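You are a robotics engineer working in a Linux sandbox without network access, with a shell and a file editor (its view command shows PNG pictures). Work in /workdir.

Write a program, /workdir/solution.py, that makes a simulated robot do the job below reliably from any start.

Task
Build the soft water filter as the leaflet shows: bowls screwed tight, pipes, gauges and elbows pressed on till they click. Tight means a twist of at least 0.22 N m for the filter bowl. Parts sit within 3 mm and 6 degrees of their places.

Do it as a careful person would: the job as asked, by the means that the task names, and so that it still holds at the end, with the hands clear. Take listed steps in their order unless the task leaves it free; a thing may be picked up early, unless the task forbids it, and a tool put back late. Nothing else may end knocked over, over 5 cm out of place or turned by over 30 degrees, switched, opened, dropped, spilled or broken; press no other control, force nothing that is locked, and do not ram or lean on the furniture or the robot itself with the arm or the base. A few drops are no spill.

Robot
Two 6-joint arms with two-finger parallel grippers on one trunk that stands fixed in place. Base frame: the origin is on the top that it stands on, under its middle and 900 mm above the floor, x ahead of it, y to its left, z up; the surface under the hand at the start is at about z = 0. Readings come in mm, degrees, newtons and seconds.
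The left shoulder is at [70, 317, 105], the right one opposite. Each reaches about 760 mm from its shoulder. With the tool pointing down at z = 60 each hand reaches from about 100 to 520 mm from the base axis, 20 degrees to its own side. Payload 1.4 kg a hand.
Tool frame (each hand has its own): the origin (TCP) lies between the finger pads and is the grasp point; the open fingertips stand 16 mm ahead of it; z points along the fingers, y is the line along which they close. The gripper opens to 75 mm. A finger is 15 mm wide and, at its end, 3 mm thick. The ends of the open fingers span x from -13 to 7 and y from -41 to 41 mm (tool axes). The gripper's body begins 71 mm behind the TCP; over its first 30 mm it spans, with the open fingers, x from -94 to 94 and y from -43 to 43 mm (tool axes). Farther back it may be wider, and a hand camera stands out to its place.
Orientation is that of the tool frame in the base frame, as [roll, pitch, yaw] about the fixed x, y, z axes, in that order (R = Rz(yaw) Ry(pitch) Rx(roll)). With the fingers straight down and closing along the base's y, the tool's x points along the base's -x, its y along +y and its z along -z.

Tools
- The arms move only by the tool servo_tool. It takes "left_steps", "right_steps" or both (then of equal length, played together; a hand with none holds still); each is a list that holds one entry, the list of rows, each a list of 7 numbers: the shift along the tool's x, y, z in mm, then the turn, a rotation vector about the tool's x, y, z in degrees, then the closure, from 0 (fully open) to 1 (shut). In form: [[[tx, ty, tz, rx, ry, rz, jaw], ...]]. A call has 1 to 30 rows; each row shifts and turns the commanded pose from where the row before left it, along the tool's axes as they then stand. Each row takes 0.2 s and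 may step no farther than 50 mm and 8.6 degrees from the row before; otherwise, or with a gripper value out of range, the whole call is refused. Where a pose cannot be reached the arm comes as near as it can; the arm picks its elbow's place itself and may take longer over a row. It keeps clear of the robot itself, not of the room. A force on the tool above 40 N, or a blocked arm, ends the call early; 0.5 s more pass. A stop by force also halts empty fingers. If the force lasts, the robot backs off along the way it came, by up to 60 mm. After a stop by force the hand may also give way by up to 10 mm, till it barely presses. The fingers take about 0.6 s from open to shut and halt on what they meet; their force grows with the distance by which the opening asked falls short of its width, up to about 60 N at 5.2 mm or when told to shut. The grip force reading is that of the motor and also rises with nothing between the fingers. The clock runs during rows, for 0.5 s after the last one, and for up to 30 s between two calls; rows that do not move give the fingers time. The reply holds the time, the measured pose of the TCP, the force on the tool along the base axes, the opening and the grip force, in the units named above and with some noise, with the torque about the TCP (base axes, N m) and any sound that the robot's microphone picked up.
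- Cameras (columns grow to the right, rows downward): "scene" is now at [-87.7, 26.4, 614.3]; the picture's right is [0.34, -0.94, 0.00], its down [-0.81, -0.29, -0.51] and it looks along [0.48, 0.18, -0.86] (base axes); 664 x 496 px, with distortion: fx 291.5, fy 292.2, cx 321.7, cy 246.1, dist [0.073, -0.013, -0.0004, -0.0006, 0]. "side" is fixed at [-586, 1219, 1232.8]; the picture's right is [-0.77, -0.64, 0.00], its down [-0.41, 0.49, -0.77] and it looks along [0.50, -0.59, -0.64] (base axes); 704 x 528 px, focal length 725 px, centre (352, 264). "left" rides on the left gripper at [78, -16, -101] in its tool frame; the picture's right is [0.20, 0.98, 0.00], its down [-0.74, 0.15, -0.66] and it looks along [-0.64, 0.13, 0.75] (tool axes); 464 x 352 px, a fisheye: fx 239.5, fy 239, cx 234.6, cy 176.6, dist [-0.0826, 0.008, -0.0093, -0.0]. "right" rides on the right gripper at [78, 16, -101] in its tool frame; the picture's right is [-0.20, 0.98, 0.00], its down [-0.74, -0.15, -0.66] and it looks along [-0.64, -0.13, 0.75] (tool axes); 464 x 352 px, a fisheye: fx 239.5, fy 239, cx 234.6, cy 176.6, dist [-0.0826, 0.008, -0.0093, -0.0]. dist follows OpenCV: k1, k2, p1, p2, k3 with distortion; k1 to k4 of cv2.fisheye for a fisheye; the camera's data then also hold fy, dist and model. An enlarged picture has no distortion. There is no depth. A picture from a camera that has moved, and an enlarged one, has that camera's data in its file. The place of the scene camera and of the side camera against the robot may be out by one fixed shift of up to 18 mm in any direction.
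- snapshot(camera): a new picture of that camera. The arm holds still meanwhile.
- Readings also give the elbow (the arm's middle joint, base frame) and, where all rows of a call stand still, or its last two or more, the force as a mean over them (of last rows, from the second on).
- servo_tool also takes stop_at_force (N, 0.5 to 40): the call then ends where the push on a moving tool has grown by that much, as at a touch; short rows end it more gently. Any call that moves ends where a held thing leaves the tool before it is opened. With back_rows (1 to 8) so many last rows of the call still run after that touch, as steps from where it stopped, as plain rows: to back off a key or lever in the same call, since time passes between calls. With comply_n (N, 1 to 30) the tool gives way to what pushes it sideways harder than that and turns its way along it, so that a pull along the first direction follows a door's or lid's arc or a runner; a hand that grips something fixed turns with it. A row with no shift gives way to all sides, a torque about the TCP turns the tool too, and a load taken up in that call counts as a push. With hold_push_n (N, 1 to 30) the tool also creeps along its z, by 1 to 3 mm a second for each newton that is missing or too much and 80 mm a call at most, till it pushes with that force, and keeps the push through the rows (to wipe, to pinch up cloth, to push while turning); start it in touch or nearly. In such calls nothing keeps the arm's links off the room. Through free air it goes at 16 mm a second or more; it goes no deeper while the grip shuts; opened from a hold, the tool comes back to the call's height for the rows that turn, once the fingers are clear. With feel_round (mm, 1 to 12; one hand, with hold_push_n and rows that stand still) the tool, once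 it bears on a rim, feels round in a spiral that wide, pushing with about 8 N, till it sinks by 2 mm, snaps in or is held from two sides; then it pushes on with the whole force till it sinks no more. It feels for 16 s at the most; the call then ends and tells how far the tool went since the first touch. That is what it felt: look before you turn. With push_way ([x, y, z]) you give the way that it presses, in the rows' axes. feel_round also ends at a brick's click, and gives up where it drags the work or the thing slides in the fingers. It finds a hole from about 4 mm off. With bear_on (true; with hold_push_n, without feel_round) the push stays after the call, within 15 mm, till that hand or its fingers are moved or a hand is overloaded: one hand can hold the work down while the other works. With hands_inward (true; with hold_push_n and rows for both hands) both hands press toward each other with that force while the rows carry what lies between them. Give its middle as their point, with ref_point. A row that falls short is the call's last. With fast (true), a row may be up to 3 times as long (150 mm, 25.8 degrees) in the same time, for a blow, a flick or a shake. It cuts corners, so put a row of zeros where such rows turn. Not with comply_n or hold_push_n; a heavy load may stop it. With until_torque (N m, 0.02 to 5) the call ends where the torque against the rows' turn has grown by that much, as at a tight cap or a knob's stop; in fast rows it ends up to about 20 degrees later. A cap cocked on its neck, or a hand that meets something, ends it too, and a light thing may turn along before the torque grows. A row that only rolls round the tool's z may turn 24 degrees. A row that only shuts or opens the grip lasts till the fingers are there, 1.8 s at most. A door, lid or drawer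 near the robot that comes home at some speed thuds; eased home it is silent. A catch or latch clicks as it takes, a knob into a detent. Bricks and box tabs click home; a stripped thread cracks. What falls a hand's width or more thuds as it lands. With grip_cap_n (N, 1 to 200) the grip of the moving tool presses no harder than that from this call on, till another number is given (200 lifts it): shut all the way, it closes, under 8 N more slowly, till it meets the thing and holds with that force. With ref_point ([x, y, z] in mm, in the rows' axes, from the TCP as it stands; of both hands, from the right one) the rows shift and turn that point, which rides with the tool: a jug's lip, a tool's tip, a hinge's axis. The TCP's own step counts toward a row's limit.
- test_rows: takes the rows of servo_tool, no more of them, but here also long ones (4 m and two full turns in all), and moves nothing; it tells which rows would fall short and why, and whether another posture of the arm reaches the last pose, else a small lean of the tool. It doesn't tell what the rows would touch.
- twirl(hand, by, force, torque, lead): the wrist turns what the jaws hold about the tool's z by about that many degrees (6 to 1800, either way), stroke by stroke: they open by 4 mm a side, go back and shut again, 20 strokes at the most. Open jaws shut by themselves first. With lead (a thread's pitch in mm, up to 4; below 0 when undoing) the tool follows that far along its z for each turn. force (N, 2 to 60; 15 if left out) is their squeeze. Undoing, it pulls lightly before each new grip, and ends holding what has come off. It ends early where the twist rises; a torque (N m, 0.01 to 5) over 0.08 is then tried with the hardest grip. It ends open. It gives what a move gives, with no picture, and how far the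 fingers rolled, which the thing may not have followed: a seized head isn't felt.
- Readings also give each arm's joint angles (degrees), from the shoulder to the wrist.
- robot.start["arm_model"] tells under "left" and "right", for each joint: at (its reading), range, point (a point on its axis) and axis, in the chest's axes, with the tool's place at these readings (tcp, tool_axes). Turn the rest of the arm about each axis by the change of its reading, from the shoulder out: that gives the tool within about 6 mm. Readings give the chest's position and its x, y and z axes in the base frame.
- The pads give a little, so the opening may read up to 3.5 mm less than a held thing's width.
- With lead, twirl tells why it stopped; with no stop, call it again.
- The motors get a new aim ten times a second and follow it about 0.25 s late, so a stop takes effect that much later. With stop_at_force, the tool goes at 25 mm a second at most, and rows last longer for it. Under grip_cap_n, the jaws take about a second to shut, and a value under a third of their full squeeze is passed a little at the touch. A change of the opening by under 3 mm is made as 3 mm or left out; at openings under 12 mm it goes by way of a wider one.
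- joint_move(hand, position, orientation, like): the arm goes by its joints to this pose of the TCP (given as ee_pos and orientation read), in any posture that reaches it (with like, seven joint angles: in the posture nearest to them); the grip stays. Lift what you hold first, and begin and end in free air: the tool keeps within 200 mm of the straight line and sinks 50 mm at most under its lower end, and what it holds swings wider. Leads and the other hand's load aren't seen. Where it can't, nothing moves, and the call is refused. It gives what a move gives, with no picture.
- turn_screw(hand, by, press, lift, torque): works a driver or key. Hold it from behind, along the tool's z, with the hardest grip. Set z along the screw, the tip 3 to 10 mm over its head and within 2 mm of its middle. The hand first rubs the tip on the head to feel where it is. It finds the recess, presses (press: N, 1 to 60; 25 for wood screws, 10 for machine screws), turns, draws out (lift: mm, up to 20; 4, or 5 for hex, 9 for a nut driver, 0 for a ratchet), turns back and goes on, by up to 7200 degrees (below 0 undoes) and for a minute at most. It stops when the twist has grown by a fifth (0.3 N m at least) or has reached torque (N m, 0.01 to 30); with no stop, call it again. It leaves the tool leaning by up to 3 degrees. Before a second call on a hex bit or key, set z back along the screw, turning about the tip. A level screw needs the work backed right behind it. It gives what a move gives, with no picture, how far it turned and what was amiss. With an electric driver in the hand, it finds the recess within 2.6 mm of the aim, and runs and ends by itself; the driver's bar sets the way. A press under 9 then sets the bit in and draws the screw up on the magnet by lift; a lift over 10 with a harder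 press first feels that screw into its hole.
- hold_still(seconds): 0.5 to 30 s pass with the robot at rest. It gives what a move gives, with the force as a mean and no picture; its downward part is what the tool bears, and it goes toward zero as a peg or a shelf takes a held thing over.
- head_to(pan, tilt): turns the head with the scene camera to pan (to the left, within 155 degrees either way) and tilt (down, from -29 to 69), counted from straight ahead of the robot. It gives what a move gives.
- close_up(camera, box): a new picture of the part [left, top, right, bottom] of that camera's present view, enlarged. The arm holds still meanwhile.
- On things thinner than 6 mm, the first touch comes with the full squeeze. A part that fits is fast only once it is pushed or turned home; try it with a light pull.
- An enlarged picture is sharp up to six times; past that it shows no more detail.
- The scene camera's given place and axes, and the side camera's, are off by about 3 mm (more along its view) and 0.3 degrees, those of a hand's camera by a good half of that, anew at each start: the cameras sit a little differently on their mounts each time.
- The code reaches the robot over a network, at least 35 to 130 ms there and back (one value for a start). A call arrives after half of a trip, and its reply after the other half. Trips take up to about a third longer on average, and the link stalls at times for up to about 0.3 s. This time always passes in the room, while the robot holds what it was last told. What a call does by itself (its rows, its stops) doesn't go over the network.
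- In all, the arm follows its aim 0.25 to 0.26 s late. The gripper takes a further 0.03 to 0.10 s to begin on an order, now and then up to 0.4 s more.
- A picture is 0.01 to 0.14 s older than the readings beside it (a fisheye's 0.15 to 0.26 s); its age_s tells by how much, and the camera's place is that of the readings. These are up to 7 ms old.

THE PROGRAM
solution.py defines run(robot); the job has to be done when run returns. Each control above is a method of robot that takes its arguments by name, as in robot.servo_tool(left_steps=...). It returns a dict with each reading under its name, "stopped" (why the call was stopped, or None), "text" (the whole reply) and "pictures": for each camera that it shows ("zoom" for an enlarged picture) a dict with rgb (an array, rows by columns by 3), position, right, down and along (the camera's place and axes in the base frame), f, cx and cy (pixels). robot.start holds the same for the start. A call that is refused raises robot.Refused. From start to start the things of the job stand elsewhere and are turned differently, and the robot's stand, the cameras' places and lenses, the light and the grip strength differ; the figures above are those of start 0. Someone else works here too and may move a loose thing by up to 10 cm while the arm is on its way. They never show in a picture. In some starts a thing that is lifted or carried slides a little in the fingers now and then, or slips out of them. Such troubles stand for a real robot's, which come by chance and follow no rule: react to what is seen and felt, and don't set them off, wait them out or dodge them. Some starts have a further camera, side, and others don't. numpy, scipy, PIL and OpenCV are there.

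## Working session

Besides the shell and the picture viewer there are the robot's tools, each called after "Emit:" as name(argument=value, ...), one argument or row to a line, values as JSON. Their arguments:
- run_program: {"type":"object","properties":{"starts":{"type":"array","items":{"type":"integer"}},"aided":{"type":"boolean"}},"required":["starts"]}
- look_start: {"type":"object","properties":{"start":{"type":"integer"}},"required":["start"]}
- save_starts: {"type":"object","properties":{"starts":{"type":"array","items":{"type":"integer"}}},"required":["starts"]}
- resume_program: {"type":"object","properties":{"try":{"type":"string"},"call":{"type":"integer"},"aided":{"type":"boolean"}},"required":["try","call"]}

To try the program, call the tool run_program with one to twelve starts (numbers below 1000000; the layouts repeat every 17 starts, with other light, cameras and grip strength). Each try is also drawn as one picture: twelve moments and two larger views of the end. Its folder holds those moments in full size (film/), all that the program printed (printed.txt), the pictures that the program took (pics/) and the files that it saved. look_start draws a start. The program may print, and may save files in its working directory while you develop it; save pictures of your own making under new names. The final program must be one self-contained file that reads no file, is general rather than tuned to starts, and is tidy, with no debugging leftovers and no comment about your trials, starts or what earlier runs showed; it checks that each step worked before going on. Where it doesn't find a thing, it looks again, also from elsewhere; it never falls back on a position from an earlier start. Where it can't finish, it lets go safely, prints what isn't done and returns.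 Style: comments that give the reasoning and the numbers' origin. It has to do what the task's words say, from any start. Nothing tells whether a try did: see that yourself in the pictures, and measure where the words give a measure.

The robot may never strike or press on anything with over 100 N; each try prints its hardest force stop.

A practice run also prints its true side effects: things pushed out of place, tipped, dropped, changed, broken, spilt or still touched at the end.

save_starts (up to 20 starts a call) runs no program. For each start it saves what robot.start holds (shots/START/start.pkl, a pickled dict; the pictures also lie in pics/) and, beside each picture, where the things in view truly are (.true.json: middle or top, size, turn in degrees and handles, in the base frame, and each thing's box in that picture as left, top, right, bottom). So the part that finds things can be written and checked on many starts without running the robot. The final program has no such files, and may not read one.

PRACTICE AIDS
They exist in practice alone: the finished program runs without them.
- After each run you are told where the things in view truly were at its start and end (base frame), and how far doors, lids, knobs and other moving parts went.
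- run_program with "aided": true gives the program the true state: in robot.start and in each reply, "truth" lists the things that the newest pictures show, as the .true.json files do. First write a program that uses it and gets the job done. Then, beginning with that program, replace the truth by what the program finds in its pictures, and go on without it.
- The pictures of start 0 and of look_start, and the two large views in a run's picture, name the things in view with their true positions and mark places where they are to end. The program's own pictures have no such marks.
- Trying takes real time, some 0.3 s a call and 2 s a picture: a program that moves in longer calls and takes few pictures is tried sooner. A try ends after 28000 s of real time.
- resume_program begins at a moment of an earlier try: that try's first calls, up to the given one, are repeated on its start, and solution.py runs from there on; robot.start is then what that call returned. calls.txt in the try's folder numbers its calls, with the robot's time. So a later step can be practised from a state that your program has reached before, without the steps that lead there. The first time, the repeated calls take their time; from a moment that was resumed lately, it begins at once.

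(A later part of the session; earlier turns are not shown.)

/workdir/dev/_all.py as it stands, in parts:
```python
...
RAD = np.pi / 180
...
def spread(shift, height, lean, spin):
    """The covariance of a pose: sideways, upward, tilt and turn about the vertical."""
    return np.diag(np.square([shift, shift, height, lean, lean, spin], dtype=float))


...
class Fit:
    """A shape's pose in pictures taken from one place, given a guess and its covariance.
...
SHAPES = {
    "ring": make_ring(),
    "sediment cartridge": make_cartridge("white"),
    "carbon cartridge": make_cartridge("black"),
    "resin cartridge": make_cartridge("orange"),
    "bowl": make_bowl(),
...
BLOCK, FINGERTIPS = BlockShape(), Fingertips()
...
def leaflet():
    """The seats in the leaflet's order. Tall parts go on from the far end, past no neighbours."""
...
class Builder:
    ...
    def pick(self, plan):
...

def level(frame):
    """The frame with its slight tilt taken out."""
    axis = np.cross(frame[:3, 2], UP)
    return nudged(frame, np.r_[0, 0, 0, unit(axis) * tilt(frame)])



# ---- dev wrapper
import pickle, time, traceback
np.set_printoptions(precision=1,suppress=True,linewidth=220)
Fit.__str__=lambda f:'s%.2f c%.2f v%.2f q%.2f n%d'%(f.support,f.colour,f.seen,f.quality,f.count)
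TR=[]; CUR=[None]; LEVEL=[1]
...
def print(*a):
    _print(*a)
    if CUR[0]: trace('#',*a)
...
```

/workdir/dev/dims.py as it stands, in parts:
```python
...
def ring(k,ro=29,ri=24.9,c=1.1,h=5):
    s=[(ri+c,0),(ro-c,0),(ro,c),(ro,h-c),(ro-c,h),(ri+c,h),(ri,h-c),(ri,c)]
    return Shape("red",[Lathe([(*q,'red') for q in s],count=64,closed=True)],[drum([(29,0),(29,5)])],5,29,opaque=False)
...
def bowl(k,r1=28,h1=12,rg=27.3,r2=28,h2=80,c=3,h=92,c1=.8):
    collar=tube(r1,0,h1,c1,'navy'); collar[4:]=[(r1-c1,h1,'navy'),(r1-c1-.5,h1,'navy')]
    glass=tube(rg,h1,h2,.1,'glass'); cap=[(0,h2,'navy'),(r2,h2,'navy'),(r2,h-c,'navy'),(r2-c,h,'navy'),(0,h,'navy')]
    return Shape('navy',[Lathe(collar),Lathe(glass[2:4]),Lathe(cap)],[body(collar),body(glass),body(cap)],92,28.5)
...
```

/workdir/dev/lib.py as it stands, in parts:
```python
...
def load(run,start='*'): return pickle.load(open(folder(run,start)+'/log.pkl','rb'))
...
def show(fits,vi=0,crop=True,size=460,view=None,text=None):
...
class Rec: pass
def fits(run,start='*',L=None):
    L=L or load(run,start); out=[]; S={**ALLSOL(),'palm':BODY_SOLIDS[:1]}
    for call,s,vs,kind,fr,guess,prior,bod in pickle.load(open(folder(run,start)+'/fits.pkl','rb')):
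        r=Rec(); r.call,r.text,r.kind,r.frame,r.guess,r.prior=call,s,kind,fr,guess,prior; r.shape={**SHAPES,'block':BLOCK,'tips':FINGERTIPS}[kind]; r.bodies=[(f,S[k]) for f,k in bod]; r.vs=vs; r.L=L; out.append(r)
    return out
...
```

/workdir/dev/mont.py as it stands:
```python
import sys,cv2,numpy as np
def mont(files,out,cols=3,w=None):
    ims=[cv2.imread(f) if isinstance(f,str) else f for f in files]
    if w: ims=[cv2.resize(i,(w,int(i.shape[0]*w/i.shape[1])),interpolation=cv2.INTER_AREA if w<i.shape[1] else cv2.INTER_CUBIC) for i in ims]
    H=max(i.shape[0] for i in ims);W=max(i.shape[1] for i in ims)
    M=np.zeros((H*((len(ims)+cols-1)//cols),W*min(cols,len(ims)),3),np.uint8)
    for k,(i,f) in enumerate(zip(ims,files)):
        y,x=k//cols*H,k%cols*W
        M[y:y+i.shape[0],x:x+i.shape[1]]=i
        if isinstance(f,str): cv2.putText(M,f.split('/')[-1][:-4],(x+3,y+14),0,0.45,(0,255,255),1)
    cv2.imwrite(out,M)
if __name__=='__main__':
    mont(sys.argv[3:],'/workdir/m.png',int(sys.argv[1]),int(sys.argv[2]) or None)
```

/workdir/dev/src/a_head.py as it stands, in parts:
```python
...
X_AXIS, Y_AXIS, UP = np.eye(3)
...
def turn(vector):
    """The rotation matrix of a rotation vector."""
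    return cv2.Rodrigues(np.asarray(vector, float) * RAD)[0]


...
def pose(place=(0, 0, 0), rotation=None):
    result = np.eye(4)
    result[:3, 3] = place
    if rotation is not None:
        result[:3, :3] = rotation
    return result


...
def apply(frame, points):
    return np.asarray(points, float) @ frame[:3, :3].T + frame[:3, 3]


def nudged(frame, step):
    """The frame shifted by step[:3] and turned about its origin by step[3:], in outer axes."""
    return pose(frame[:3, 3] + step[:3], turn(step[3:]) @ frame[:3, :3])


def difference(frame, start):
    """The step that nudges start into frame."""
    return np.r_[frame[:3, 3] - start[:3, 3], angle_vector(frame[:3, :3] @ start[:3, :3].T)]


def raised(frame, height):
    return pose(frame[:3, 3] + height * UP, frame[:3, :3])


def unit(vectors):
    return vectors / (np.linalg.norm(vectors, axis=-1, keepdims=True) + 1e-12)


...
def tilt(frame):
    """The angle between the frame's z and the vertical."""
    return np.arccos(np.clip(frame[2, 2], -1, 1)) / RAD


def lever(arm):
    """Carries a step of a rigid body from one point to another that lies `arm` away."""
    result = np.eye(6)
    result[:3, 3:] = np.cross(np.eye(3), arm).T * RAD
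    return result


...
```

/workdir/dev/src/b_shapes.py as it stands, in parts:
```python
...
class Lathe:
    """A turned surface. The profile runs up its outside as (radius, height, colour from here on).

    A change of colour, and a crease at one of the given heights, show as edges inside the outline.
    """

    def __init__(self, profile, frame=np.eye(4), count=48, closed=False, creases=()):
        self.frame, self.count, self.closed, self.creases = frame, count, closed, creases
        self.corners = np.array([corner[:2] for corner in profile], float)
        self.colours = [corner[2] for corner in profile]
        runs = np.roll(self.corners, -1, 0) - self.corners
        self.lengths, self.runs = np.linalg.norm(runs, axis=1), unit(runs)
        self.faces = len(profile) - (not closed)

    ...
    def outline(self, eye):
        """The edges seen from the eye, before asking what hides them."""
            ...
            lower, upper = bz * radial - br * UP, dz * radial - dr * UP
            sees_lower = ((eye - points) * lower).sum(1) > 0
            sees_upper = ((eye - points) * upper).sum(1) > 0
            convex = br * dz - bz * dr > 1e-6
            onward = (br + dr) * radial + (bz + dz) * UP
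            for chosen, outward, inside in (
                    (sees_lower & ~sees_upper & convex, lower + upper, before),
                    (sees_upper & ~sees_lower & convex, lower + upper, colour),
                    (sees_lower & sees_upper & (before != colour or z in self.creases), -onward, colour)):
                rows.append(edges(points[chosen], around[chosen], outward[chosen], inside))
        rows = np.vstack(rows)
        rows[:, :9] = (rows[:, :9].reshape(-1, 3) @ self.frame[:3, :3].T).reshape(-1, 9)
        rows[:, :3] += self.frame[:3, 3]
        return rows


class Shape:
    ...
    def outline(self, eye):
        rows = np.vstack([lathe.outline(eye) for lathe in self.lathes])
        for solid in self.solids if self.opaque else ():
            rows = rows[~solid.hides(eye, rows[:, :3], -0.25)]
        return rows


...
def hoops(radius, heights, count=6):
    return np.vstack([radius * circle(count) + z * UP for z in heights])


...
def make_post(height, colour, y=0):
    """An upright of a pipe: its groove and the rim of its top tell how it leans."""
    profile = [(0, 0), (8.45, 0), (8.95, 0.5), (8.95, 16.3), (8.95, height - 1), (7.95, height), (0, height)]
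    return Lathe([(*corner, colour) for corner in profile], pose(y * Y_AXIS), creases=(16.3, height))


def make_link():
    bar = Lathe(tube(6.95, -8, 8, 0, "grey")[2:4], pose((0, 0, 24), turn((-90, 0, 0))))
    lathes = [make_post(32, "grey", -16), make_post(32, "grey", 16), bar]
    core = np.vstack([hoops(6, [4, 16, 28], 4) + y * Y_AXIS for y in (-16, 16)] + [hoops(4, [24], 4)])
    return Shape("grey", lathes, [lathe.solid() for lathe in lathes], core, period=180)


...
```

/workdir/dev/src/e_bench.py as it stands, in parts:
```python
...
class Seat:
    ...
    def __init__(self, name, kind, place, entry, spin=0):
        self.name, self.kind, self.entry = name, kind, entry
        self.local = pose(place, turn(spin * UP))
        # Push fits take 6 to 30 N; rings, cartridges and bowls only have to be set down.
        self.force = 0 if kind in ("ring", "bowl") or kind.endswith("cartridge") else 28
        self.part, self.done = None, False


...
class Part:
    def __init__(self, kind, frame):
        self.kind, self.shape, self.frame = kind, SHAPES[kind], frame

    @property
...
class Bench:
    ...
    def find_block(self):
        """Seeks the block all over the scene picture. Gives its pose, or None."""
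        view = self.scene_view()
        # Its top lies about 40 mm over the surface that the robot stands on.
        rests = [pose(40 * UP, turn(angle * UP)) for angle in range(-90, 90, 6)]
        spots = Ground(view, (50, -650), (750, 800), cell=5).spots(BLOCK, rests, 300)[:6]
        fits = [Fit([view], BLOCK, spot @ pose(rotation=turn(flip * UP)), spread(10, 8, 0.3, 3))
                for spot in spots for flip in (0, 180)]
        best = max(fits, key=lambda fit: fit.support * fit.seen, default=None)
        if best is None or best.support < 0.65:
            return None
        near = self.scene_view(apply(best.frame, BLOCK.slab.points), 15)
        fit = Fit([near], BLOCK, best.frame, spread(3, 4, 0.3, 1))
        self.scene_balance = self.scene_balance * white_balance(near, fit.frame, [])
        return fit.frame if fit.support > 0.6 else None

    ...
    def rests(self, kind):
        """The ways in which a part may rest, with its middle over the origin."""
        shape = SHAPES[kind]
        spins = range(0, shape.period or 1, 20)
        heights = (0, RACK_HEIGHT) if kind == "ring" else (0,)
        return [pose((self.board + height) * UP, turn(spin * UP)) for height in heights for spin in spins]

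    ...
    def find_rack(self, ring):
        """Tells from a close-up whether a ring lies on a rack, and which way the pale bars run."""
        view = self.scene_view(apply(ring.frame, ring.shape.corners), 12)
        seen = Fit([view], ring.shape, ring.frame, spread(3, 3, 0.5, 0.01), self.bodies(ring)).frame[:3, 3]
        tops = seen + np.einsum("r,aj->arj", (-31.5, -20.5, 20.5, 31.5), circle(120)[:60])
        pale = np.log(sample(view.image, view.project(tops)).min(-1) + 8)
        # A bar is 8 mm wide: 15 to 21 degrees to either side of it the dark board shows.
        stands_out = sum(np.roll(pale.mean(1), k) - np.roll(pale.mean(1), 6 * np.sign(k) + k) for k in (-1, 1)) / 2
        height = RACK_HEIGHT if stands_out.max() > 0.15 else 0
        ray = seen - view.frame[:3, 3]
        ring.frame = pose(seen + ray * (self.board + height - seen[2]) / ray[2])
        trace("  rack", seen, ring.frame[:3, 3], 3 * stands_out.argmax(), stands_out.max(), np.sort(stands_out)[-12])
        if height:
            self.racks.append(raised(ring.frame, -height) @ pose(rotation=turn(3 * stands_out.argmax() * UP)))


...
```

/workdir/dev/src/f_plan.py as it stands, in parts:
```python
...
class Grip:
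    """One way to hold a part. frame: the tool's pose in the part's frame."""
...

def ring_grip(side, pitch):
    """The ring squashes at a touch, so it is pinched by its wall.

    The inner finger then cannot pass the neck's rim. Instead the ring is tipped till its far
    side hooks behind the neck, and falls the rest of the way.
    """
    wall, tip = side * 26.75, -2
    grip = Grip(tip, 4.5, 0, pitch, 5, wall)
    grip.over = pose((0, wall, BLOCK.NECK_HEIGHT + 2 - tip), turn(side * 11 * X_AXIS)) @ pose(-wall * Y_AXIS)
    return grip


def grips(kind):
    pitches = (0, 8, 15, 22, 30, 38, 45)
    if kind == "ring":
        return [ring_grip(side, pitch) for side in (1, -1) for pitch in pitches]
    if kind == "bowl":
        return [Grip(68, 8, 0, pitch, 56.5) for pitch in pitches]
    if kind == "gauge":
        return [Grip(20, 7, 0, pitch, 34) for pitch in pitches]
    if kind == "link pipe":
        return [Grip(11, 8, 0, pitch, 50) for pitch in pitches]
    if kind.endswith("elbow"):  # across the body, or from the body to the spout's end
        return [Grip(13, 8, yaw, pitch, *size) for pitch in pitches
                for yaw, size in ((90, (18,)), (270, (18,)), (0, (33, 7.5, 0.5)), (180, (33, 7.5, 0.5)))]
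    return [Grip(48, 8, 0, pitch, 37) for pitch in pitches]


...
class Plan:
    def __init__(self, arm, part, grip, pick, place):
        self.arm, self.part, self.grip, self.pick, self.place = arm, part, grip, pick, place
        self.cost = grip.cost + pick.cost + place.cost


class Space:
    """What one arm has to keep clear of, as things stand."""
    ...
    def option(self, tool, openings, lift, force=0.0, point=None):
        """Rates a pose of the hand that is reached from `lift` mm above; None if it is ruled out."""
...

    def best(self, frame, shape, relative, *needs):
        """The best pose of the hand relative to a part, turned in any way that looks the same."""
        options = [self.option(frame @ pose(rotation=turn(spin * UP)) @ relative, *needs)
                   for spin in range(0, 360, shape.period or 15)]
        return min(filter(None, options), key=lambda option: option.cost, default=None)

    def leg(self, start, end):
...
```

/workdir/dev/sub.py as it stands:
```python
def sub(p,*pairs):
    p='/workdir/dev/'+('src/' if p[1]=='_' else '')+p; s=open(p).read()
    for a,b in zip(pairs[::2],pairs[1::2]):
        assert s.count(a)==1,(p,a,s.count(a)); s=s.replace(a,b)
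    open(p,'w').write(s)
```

View /workdir/m.png

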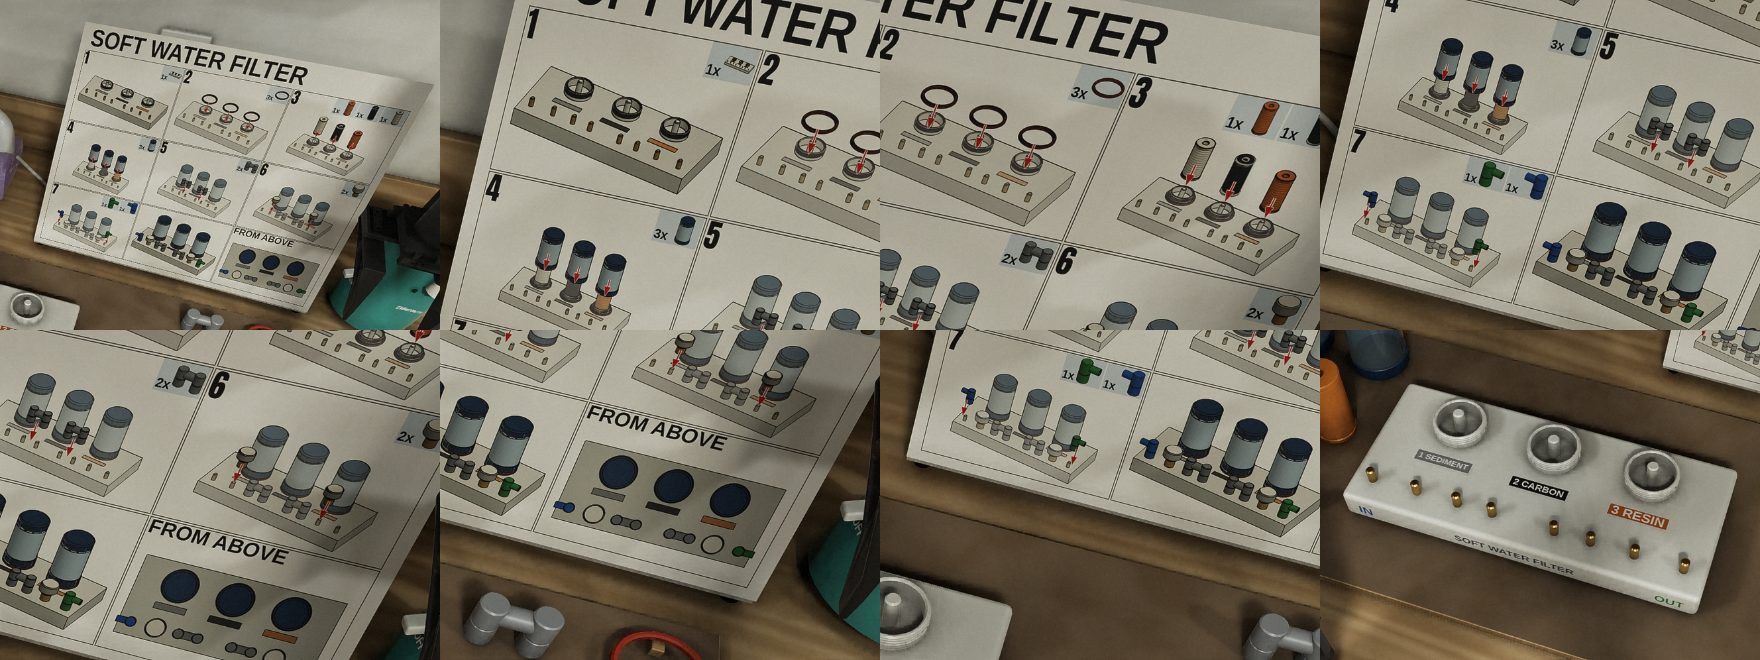

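```bash
cd /workdir/dev; cp -r src src_ctx3; python3 - <<'E'
from sub import sub
sub('b_shapes.py',
'''    A change of colour, and a crease at one of the given heights, show as edges inside the outline.
''','''    A change of colour shows as an edge inside the outline.
''',
'closed=False, creases=()):\n        self.frame, self.count, self.closed, self.creases = frame, count, closed, creases','closed=False):\n        self.frame, self.count, self.closed = frame, count, closed',
'(before != colour or z in self.creases)','(before != colour)',
'''    """An upright of a pipe: its groove and the rim of its top tell how it leans."""
    profile = [(0, 0), (8.45, 0), (8.95, 0.5), (8.95, 16.3), (8.95, height - 1), (7.95, height), (0, height)]
    return Lathe([(*corner, colour) for corner in profile], pose(y * Y_AXIS), creases=(16.3, height))''',
'''    """An upright of a pipe."""
    profile = [(0, 0), (8.45, 0), (8.95, 0.5), (8.95, height - 1), (7.95, height), (0, height)]
    return Lathe([(*corner, colour) for corner in profile], pose(y * Y_AXIS))''')
sub('a_head.py','''def lever(arm):''','''def level(frame):
    """The frame with its tilt taken out."""
    return nudged(frame, np.r_[0, 0, 0, unit(np.cross(frame[:3, 2], UP)) * tilt(frame)])


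def spun(frame, angle):
    """The frame turned about its own z."""
    return frame @ pose(rotation=turn(angle * UP))


def lever(arm):''')
sub('e_bench.py',
'''        self.part, self.done = None, False
''','''        self.part = self.plan = None
        self.fast = False  # whether the part has clicked home or is screwed tight
        self.done = False
''',
'''    def __init__(self, kind, frame):
        self.kind, self.shape, self.frame = kind, SHAPES[kind], frame
''','''    """A part as it was last seen. One that stands on the board is known to be upright."""

    def __init__(self, kind, frame):
        self.kind, self.shape, self.frame, self.upright = kind, SHAPES[kind], frame, True

    @property
    def top(self):
        return apply(self.frame, self.shape.corners)[:, 2].max()
''',
'''        return [pose((self.board + height) * UP, turn(spin * UP)) for height in heights for spin in spins]''',
'''        return [spun(pose((self.board + height) * UP, self.block[:3, :3]), spin)
                for height in heights for spin in spins]''',
'''        ring.frame = pose(seen + ray * (self.board + height - seen[2]) / ray[2])''','''        ring.frame = pose(seen + ray * (self.board + height - seen[2]) / ray[2])''',
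'''self.racks.append(raised(ring.frame, -height) @ pose(rotation=turn(3 * stands_out.argmax() * UP)))''','''self.racks.append(spun(raised(ring.frame, -height), 3 * stands_out.argmax()))''',
'''Fit([view], BLOCK, spot @ pose(rotation=turn(flip * UP)), spread''','''Fit([view], BLOCK, spun(spot, flip), spread''')
sub('f_plan.py',
'''def ring_grip(side, pitch):''','''def ring_grip(side, pitch, tip):''',
'''    wall, tip = side * 26.75, -2
    grip = Grip(tip, 4.5, 0, pitch, 5, wall)
''','''    wall = side * 26.75
    grip = Grip(tip, 2.5 - tip, 0, pitch, 5, wall, cost=4 * (tip > 0))
''',
'''        return [ring_grip(side, pitch) for side in (1, -1) for pitch in pitches]''',
'''        # On its rack the fingers can pass the ring; on the board they cannot.
        return [ring_grip(side, pitch, tip) for side in (1, -1) for pitch in pitches[:5] for tip in (-2.5, 0.3)]''',
'''        self.cost = grip.cost + pick.cost + place.cost
''','''        self.cost = grip.cost + pick.cost + place.cost
        if part.kind == "gauge":  # carried without a turn, its dial still reads from the front
            self.cost += 3 * (abs(difference(place.tool, pick.tool)[5]) > 5)
''',
'''    def best(self, frame, shape, relative, *needs):
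        """The best pose of the hand relative to a part, turned in any way that looks the same."""
        options = [self.option(frame @ pose(rotation=turn(spin * UP)) @ relative, *needs)
                   for spin in range(0, 360, shape.period or 15)]
        return min(filter(None, options), key=lambda option: option.cost, default=None)
''','''    def options(self, frame, period, relative, *needs):
        """The usable poses of the hand relative to a part, turned in any way that looks the same."""
        options = [self.option(spun(frame, spin) @ relative, *needs) for spin in range(0, 360, period or 15)]
        return list(filter(None, options))
''',
'''def grips(kind):''','''# Nearly upright, so that the hand can go far round the bowl.
SCREW_GRIP = Grip(70, 8, 0, 6, 56.5)


def grips(kind):''')
E
grep -n "pressed\|snap\|SEAT\|verify" ../runs/016_start3/trace.txt | awk '{$1="";print}' | sed -n 1,75p | cut -c1-130 | grep -v "pressed \(10\|16\|22\|28\)"
```

```text
 50 SEAT sediment sealing ring left [ 337.5 -148.5 14.5] pitch 22 yaw -30.0 30.1 cost 1.4 2.7
 80 verify [3.3 1.9 6.5] 5.7 0.07 s0.56 c0.33 v0.43 q0.26 n31
 80 SEAT carbon sealing ring right [ 337.2 -233.2 14.5] pitch 30 yaw 15.0 60.1 cost 1.4 2.8
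 122 verify [ 0.8 -0.1 -0.3] 0.85 -0.00 s0.96 c0.90 v0.40 q0.71 n49
 122 SEAT resin sealing ring right [ 437.2 -232.9 14.5] pitch 30 yaw 15.0 -269.9 cost 1.6 3.1
 160 verify [-0.8 0.6 -0.2] 0.76 -0.00 s0.96 c0.91 v0.44 q0.79 n54
 160 SEAT resin cartridge left [346.5 403.3 7.4] pitch 15 yaw 14.9 -29.9 cost 0.00 0.00
 183 pressed 0 [-0.8 -0.2 -0. ] [1.4, -1.1, 1.8] 0 35.9
 186 pressed 3 [-0.5 0.8 -0.5] [0.2, -0.8, 3.7] 0 35.9
 193 verify [-0.7 0.4 -0.2] 0.02 -29.9 s0.86 c0.98 v0.68 q0.85 n56
 193 SEAT carbon cartridge left [344.7 571.6 7.5] pitch 8 yaw 0.00 -29.9 cost 0.33 0.00
 214 pressed 0 [ 0.7 -0.5 0.1] [1.3, -0.4, 0.5] 0 37.0
 217 pressed 3 [ 0.5 -0.2 -0.2] [1.8, -0.9, 3.7] 0 37.0
 224 verify [ 0.4 -0.5 -0.2] 0.03 -30.0 s0.89 c0.98 v0.68 q0.88 n58
 224 SEAT sediment cartridge left [345.2 487. 7.8] pitch 15 yaw 30.0 0.15 cost 0.00 0.00
 245 pressed 0 [-0.3 -0.5 0. ] [0.3, 0.5, 2.5] 0 36.6
 248 pressed 3 [-0.2 0.7 -0.4] [-0.4, -0.4, 1.0] 0 36.6
 255 verify [-0. -0.2 0.4] 0.29 0.03 s0.97 c1.00 v0.68 q0.97 n63
 255 SEAT resin bowl left [439.7 486.8 8. ] pitch 22 yaw 90.0 -29.9 cost 0.49 0.15
 299 pressed 0 [ 0.1 -0.2 8.1] [1.1, -1.2, 3.8] 0 54.1
 302 pressed 3 [-0.3 -0.3 7.4] [1.1, 0.3, 8.4] 0 54.1
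 309 verify [-0. 0.1 7.7] 0.38 -30.1 s0.79 c0.74 v1.00 q0.64 n116
 309 SEAT carbon bowl left [439.7 401.7 8.1] pitch 22 yaw -0.08 -29.9 cost 0.51 0.17
 354 pressed 0 [-0. 0.1 7.6] [0.8, -0.2, 4.3] 0 54.1
 357 pressed 3 [-0.5 -0.3 7. ] [0.3, 0.8, 8.0] 0 54.1
 364 verify [-0. -0.2 7.6] 0.67 -30.2 s0.84 c0.77 v1.00 q0.70 n122
 364 SEAT sediment bowl left [439.3 577.9 7.9] pitch 30 yaw 30.1 0.15 cost 0.53 0.18
 414 pressed 0 [-0.9 -1. 8. ] [0.1, 0.7, 6.9] 0 54.1
 417 pressed 3 [-0.9 -0.2 7.4] [0.0, -0.9, 10.3] 0 54.1
 424 verify [-0.1 -0.8 7.6] 0.25 -1.0 s0.84 c0.77 v1.00 q0.71 n124
 424 SEAT first link pipe left [245.3 408.7 7.4] pitch 30 yaw 0.19 0.15 cost 0.12 1.4
 461 pressed 0 [-0. -0.2 12.5] [-5.1, 0.2, 15.0] 0 49.0
 464 pressed 4 [-1.1 0.1 9.9] [-4.6, 0.9, 16.6] 0 49.0
 467 ! servo_tool None ['heard: snap']
 483 verify [-1.7 0.1 0.3] 2.4 -0.10 s0.91 c0.99 v1.00 q0.90 n164
 483 SEAT second link pipe right [ 436.9 -142.6 7.6] pitch 30 yaw 0.20 0.15 cost 0.19 1.6
 513 pressed 0 [-0.4 0.5 7.1] [-0.4, 2.8, 3.0] 0 49.0
 516 pressed 4 [-0.3 -0.1 5. ] [-3.3, -0.4, 6.6] 0 49.0
 535 verify [-1.8 -0.1 1.2] 2.9 1.2 s0.86 c0.99 v1.00 q0.85 n155
 535 SEAT inlet gauge left [245.3 486.7 7.3] pitch 38 yaw 45.0 -44.9 cost 0.00 0.24
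 559 pressed 0 [-0.1 -0.3 1.7] [-1.5, 0.7, 5.5] 0 31.7
 562 pressed 4 [-0.5 0.3 1. ] [-1.2, 1.1, 6.2] 0 31.7
 571 ! servo_tool None ['heard: snap']
 581 verify [-0.3 0.6 0.4] 0.07 -44.8 s0.95 c0.88 v1.00 q0.87 n148
 581 SEAT outlet gauge right [ 246.7 -153. 7.7] pitch 38 yaw 30.0 45.1 cost 0.00 0.05
 613 pressed 0 [-0.1 0.7 1.3] [-0.9, 0.3, 2.8] 0 32.7
 616 pressed 4 [ 0.8 -0.3 1. ] [0.0, -0.1, 3.8] 0 32.7
 622 ! servo_tool None ['heard: snap']
 635 verify [-0.5 -0.4 0.6] 0.08 44.8 s0.97 c0.88 v1.00 q0.89 n151
 635 SEAT inlet elbow left [243.3 563. 7.4] pitch 15 yaw 88.4 -269.9 cost 1.7 1.9
 669 pressed 0 [ 0.4 -0.6 1.9] [-0.2, -0.3, 6.2] 0 16.8
 672 pressed 4 [ 0.3 -0.5 1.8] [0.2, -0.3, 7.6] 0 16.8
 678 ! servo_tool None ['heard: snap']
 691 verify [ 0.2 -0.9 1.1] 0.31 -0.50 s1.00 c0.71 v0.78 q0.79 n98
 691 SEAT outlet elbow right [ 246.8 -223.1 7.4] pitch 15 yaw -268.3 -269.9 cost 0.44 1.4
```

```bash
cd /workdir/dev; mv src/g_steps.py g_old.txt; cat > t20.py <<'E'
from lib import *
L=load(16,'3'); F=fits(16,'3',L); ims=[]
blk=[f for f in F if f.kind=='block' and f.call==482][0]
seat=leaflet()[9]
for f in F:
    if f.kind=='link pipe' and f.call in (483,):
        g=Rec(); g.__dict__=dict(f.__dict__); g.frame=blk.guess@seat.local; g.shape=SHAPES['link pipe']
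        ims.append(show(g,size=660,text='nominal')); 
        n=Fit(f.views,g.shape,g.frame,spread(1.5,3,2,4),f.bodies); print(difference(n.frame,g.frame),n); ims.append(show(n,size=660))
for f in F:
    if f.kind=='link pipe' and 424<f.call<460 and 'try' not in f.text: print(f.call,f.text)
f=[f for f in F if f.kind=='link pipe' and 424<f.call<460][1]; ims.append(show(f,size=660))
mont(ims,'/workdir/m.png',3)
E
python3 t20.py
```

```text
[-1.1  0.1  0.3  0.1  1.6 -0. ] s0.80 c0.93 v1.00 q0.76 n143
428   inspect link pipe [-0.8  0.6  0.1 -0.   0.2 -0.2] [244.5 409.3   7.5] s0.98 c0.87 v1.00 q0.90 n177
430   inspect link pipe [ 0.   0.1 -0.1 -0.   0.2 -0. ] [244.5 409.4   7.5] s0.96 c0.78 v1.00 q0.81 n175
437   held link pipe [ 0.3 -1.5  0.9 -0.2 -1.  -0.1] [ 8.1  0.1 24.3] s0.93 c0.69 v0.76 q0.73 n129
441   held link pipe [-0.5 -0.1  0.2 -0.1 -1.4  0.1] [ 8.4 -0.  23.9] s0.93 c0.97 v0.76 q0.91 n128
448   held link pipe [ 0.3  0.2 -0.2  0.1  2.6  0. ] [ 8.3  0.1 24.2] s0.94 c0.98 v0.76 q0.93 n131
455   held link pipe [ 0.1  0.   0.1 -0.  -1.6 -0.1] [ 8.2  0.1 24.2] s0.94 c0.98 v0.76 q0.93 n131
```

View /workdir/m.png

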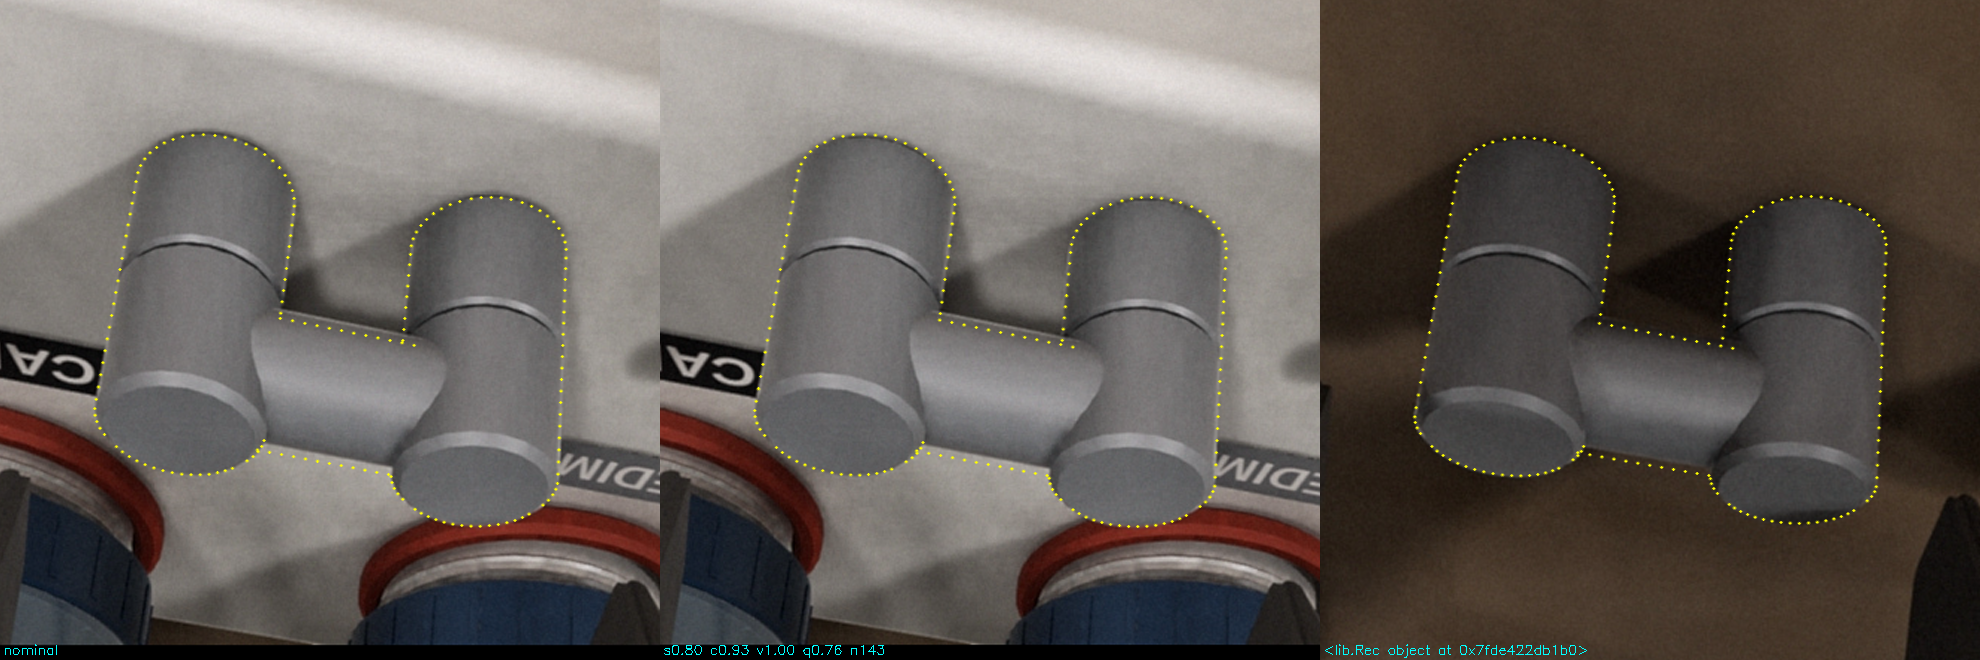

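```bash
cd /workdir/dev; python3 - <<'E'
from sub import sub
sub('b_shapes.py','pose((0, 0, 24), turn((-90, 0, 0))))','pose((0, 0, 23), turn((-90, 0, 0))))','[hoops(4, [24], 4)]','[hoops(4, [23], 4)]')
E
cat > t20.py <<'E'
from lib import *
L=load(16,'3'); F=fits(16,'3',L); ims=[]
blk=[f for f in F if f.kind=='block' and f.call==482][0]
for c,k in ((483,9),(535,10),(581,11),(635,12),(691,13),(734,14)):
    seat=leaflet()[k]
    for f in F:
        if f.kind==seat.kind and 'verify' in f.text and abs(f.call-c)<4:
            G=blk.guess@seat.local
            n=Fit(f.views,SHAPES[f.kind],G,spread(1.5,3,2,4),f.bodies); print(seat.name,difference(n.frame,G),n)
for f in F:
    if f.kind=='link pipe' and 424<f.call<520 and 'held' in f.text:
        n=Fit(f.views,SHAPES[f.kind],f.guess,f.prior,f.bodies); print(f.call,n.frame[:3,2]/RAD,f.frame[:3,2]/RAD,n)
E
python3 t20.py
```

```text
first link pipe [-1.1  0.1  0.3  0.1  1.3  0. ] s0.91 c0.93 v1.00 q0.86 n162
second link pipe [-1.4 -0.   1.   0.1  3.   1.1] s0.94 c0.82 v1.00 q0.82 n167
inlet gauge [-0.3  0.6  0.4  0.1  0.1 -0. ] s0.95 c0.92 v1.00 q0.90 n147
outlet gauge [-0.5 -0.4  0.6 -0.1 -0.   0. ] s0.97 c0.92 v1.00 q0.92 n151
inlet elbow [ 0.1 -0.4  0.7  0.4 -0.2 -0.6] s0.99 c0.67 v0.78 q0.76 n97
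outlet elbow [ 0.2 -1.   0.6 -0.3 -0.3  0.1] s0.98 c0.73 v1.00 q0.79 n119
437 [ 0.7  0.3 57.3] [-0.8  0.2 57.3] s0.94 c0.41 v0.76 q0.55 n129
441 [ 1.6  0.1 57.3] [-1.3  0.2 57.3] s0.96 c0.84 v0.76 q0.86 n132
448 [ 2.7 -0.2 57.2] [ 2.9 -0.2 57.2] s0.99 c0.89 v0.76 q0.91 n135
455 [ 0.2  0.1 57.3] [-1.4  0.2 57.3] s0.96 c0.82 v0.76 q0.84 n132
494 [-0.8  0.1 57.3] [-0.4 -0.  57.3] s0.97 c0.51 v0.79 q0.64 n139
498 [-0.3  0.2 57.3] [-1.6  0.1 57.3] s1.00 c0.72 v0.80 q0.81 n144
504 [ 1.8 -0.1 57.3] [-0.  -0.2 57.3] s0.98 c0.77 v0.80 q0.82 n141
511 [ 1.8  0.4 57.3] [-6.2  0.4 57. ] s0.98 c0.75 v0.80 q0.81 n141
```

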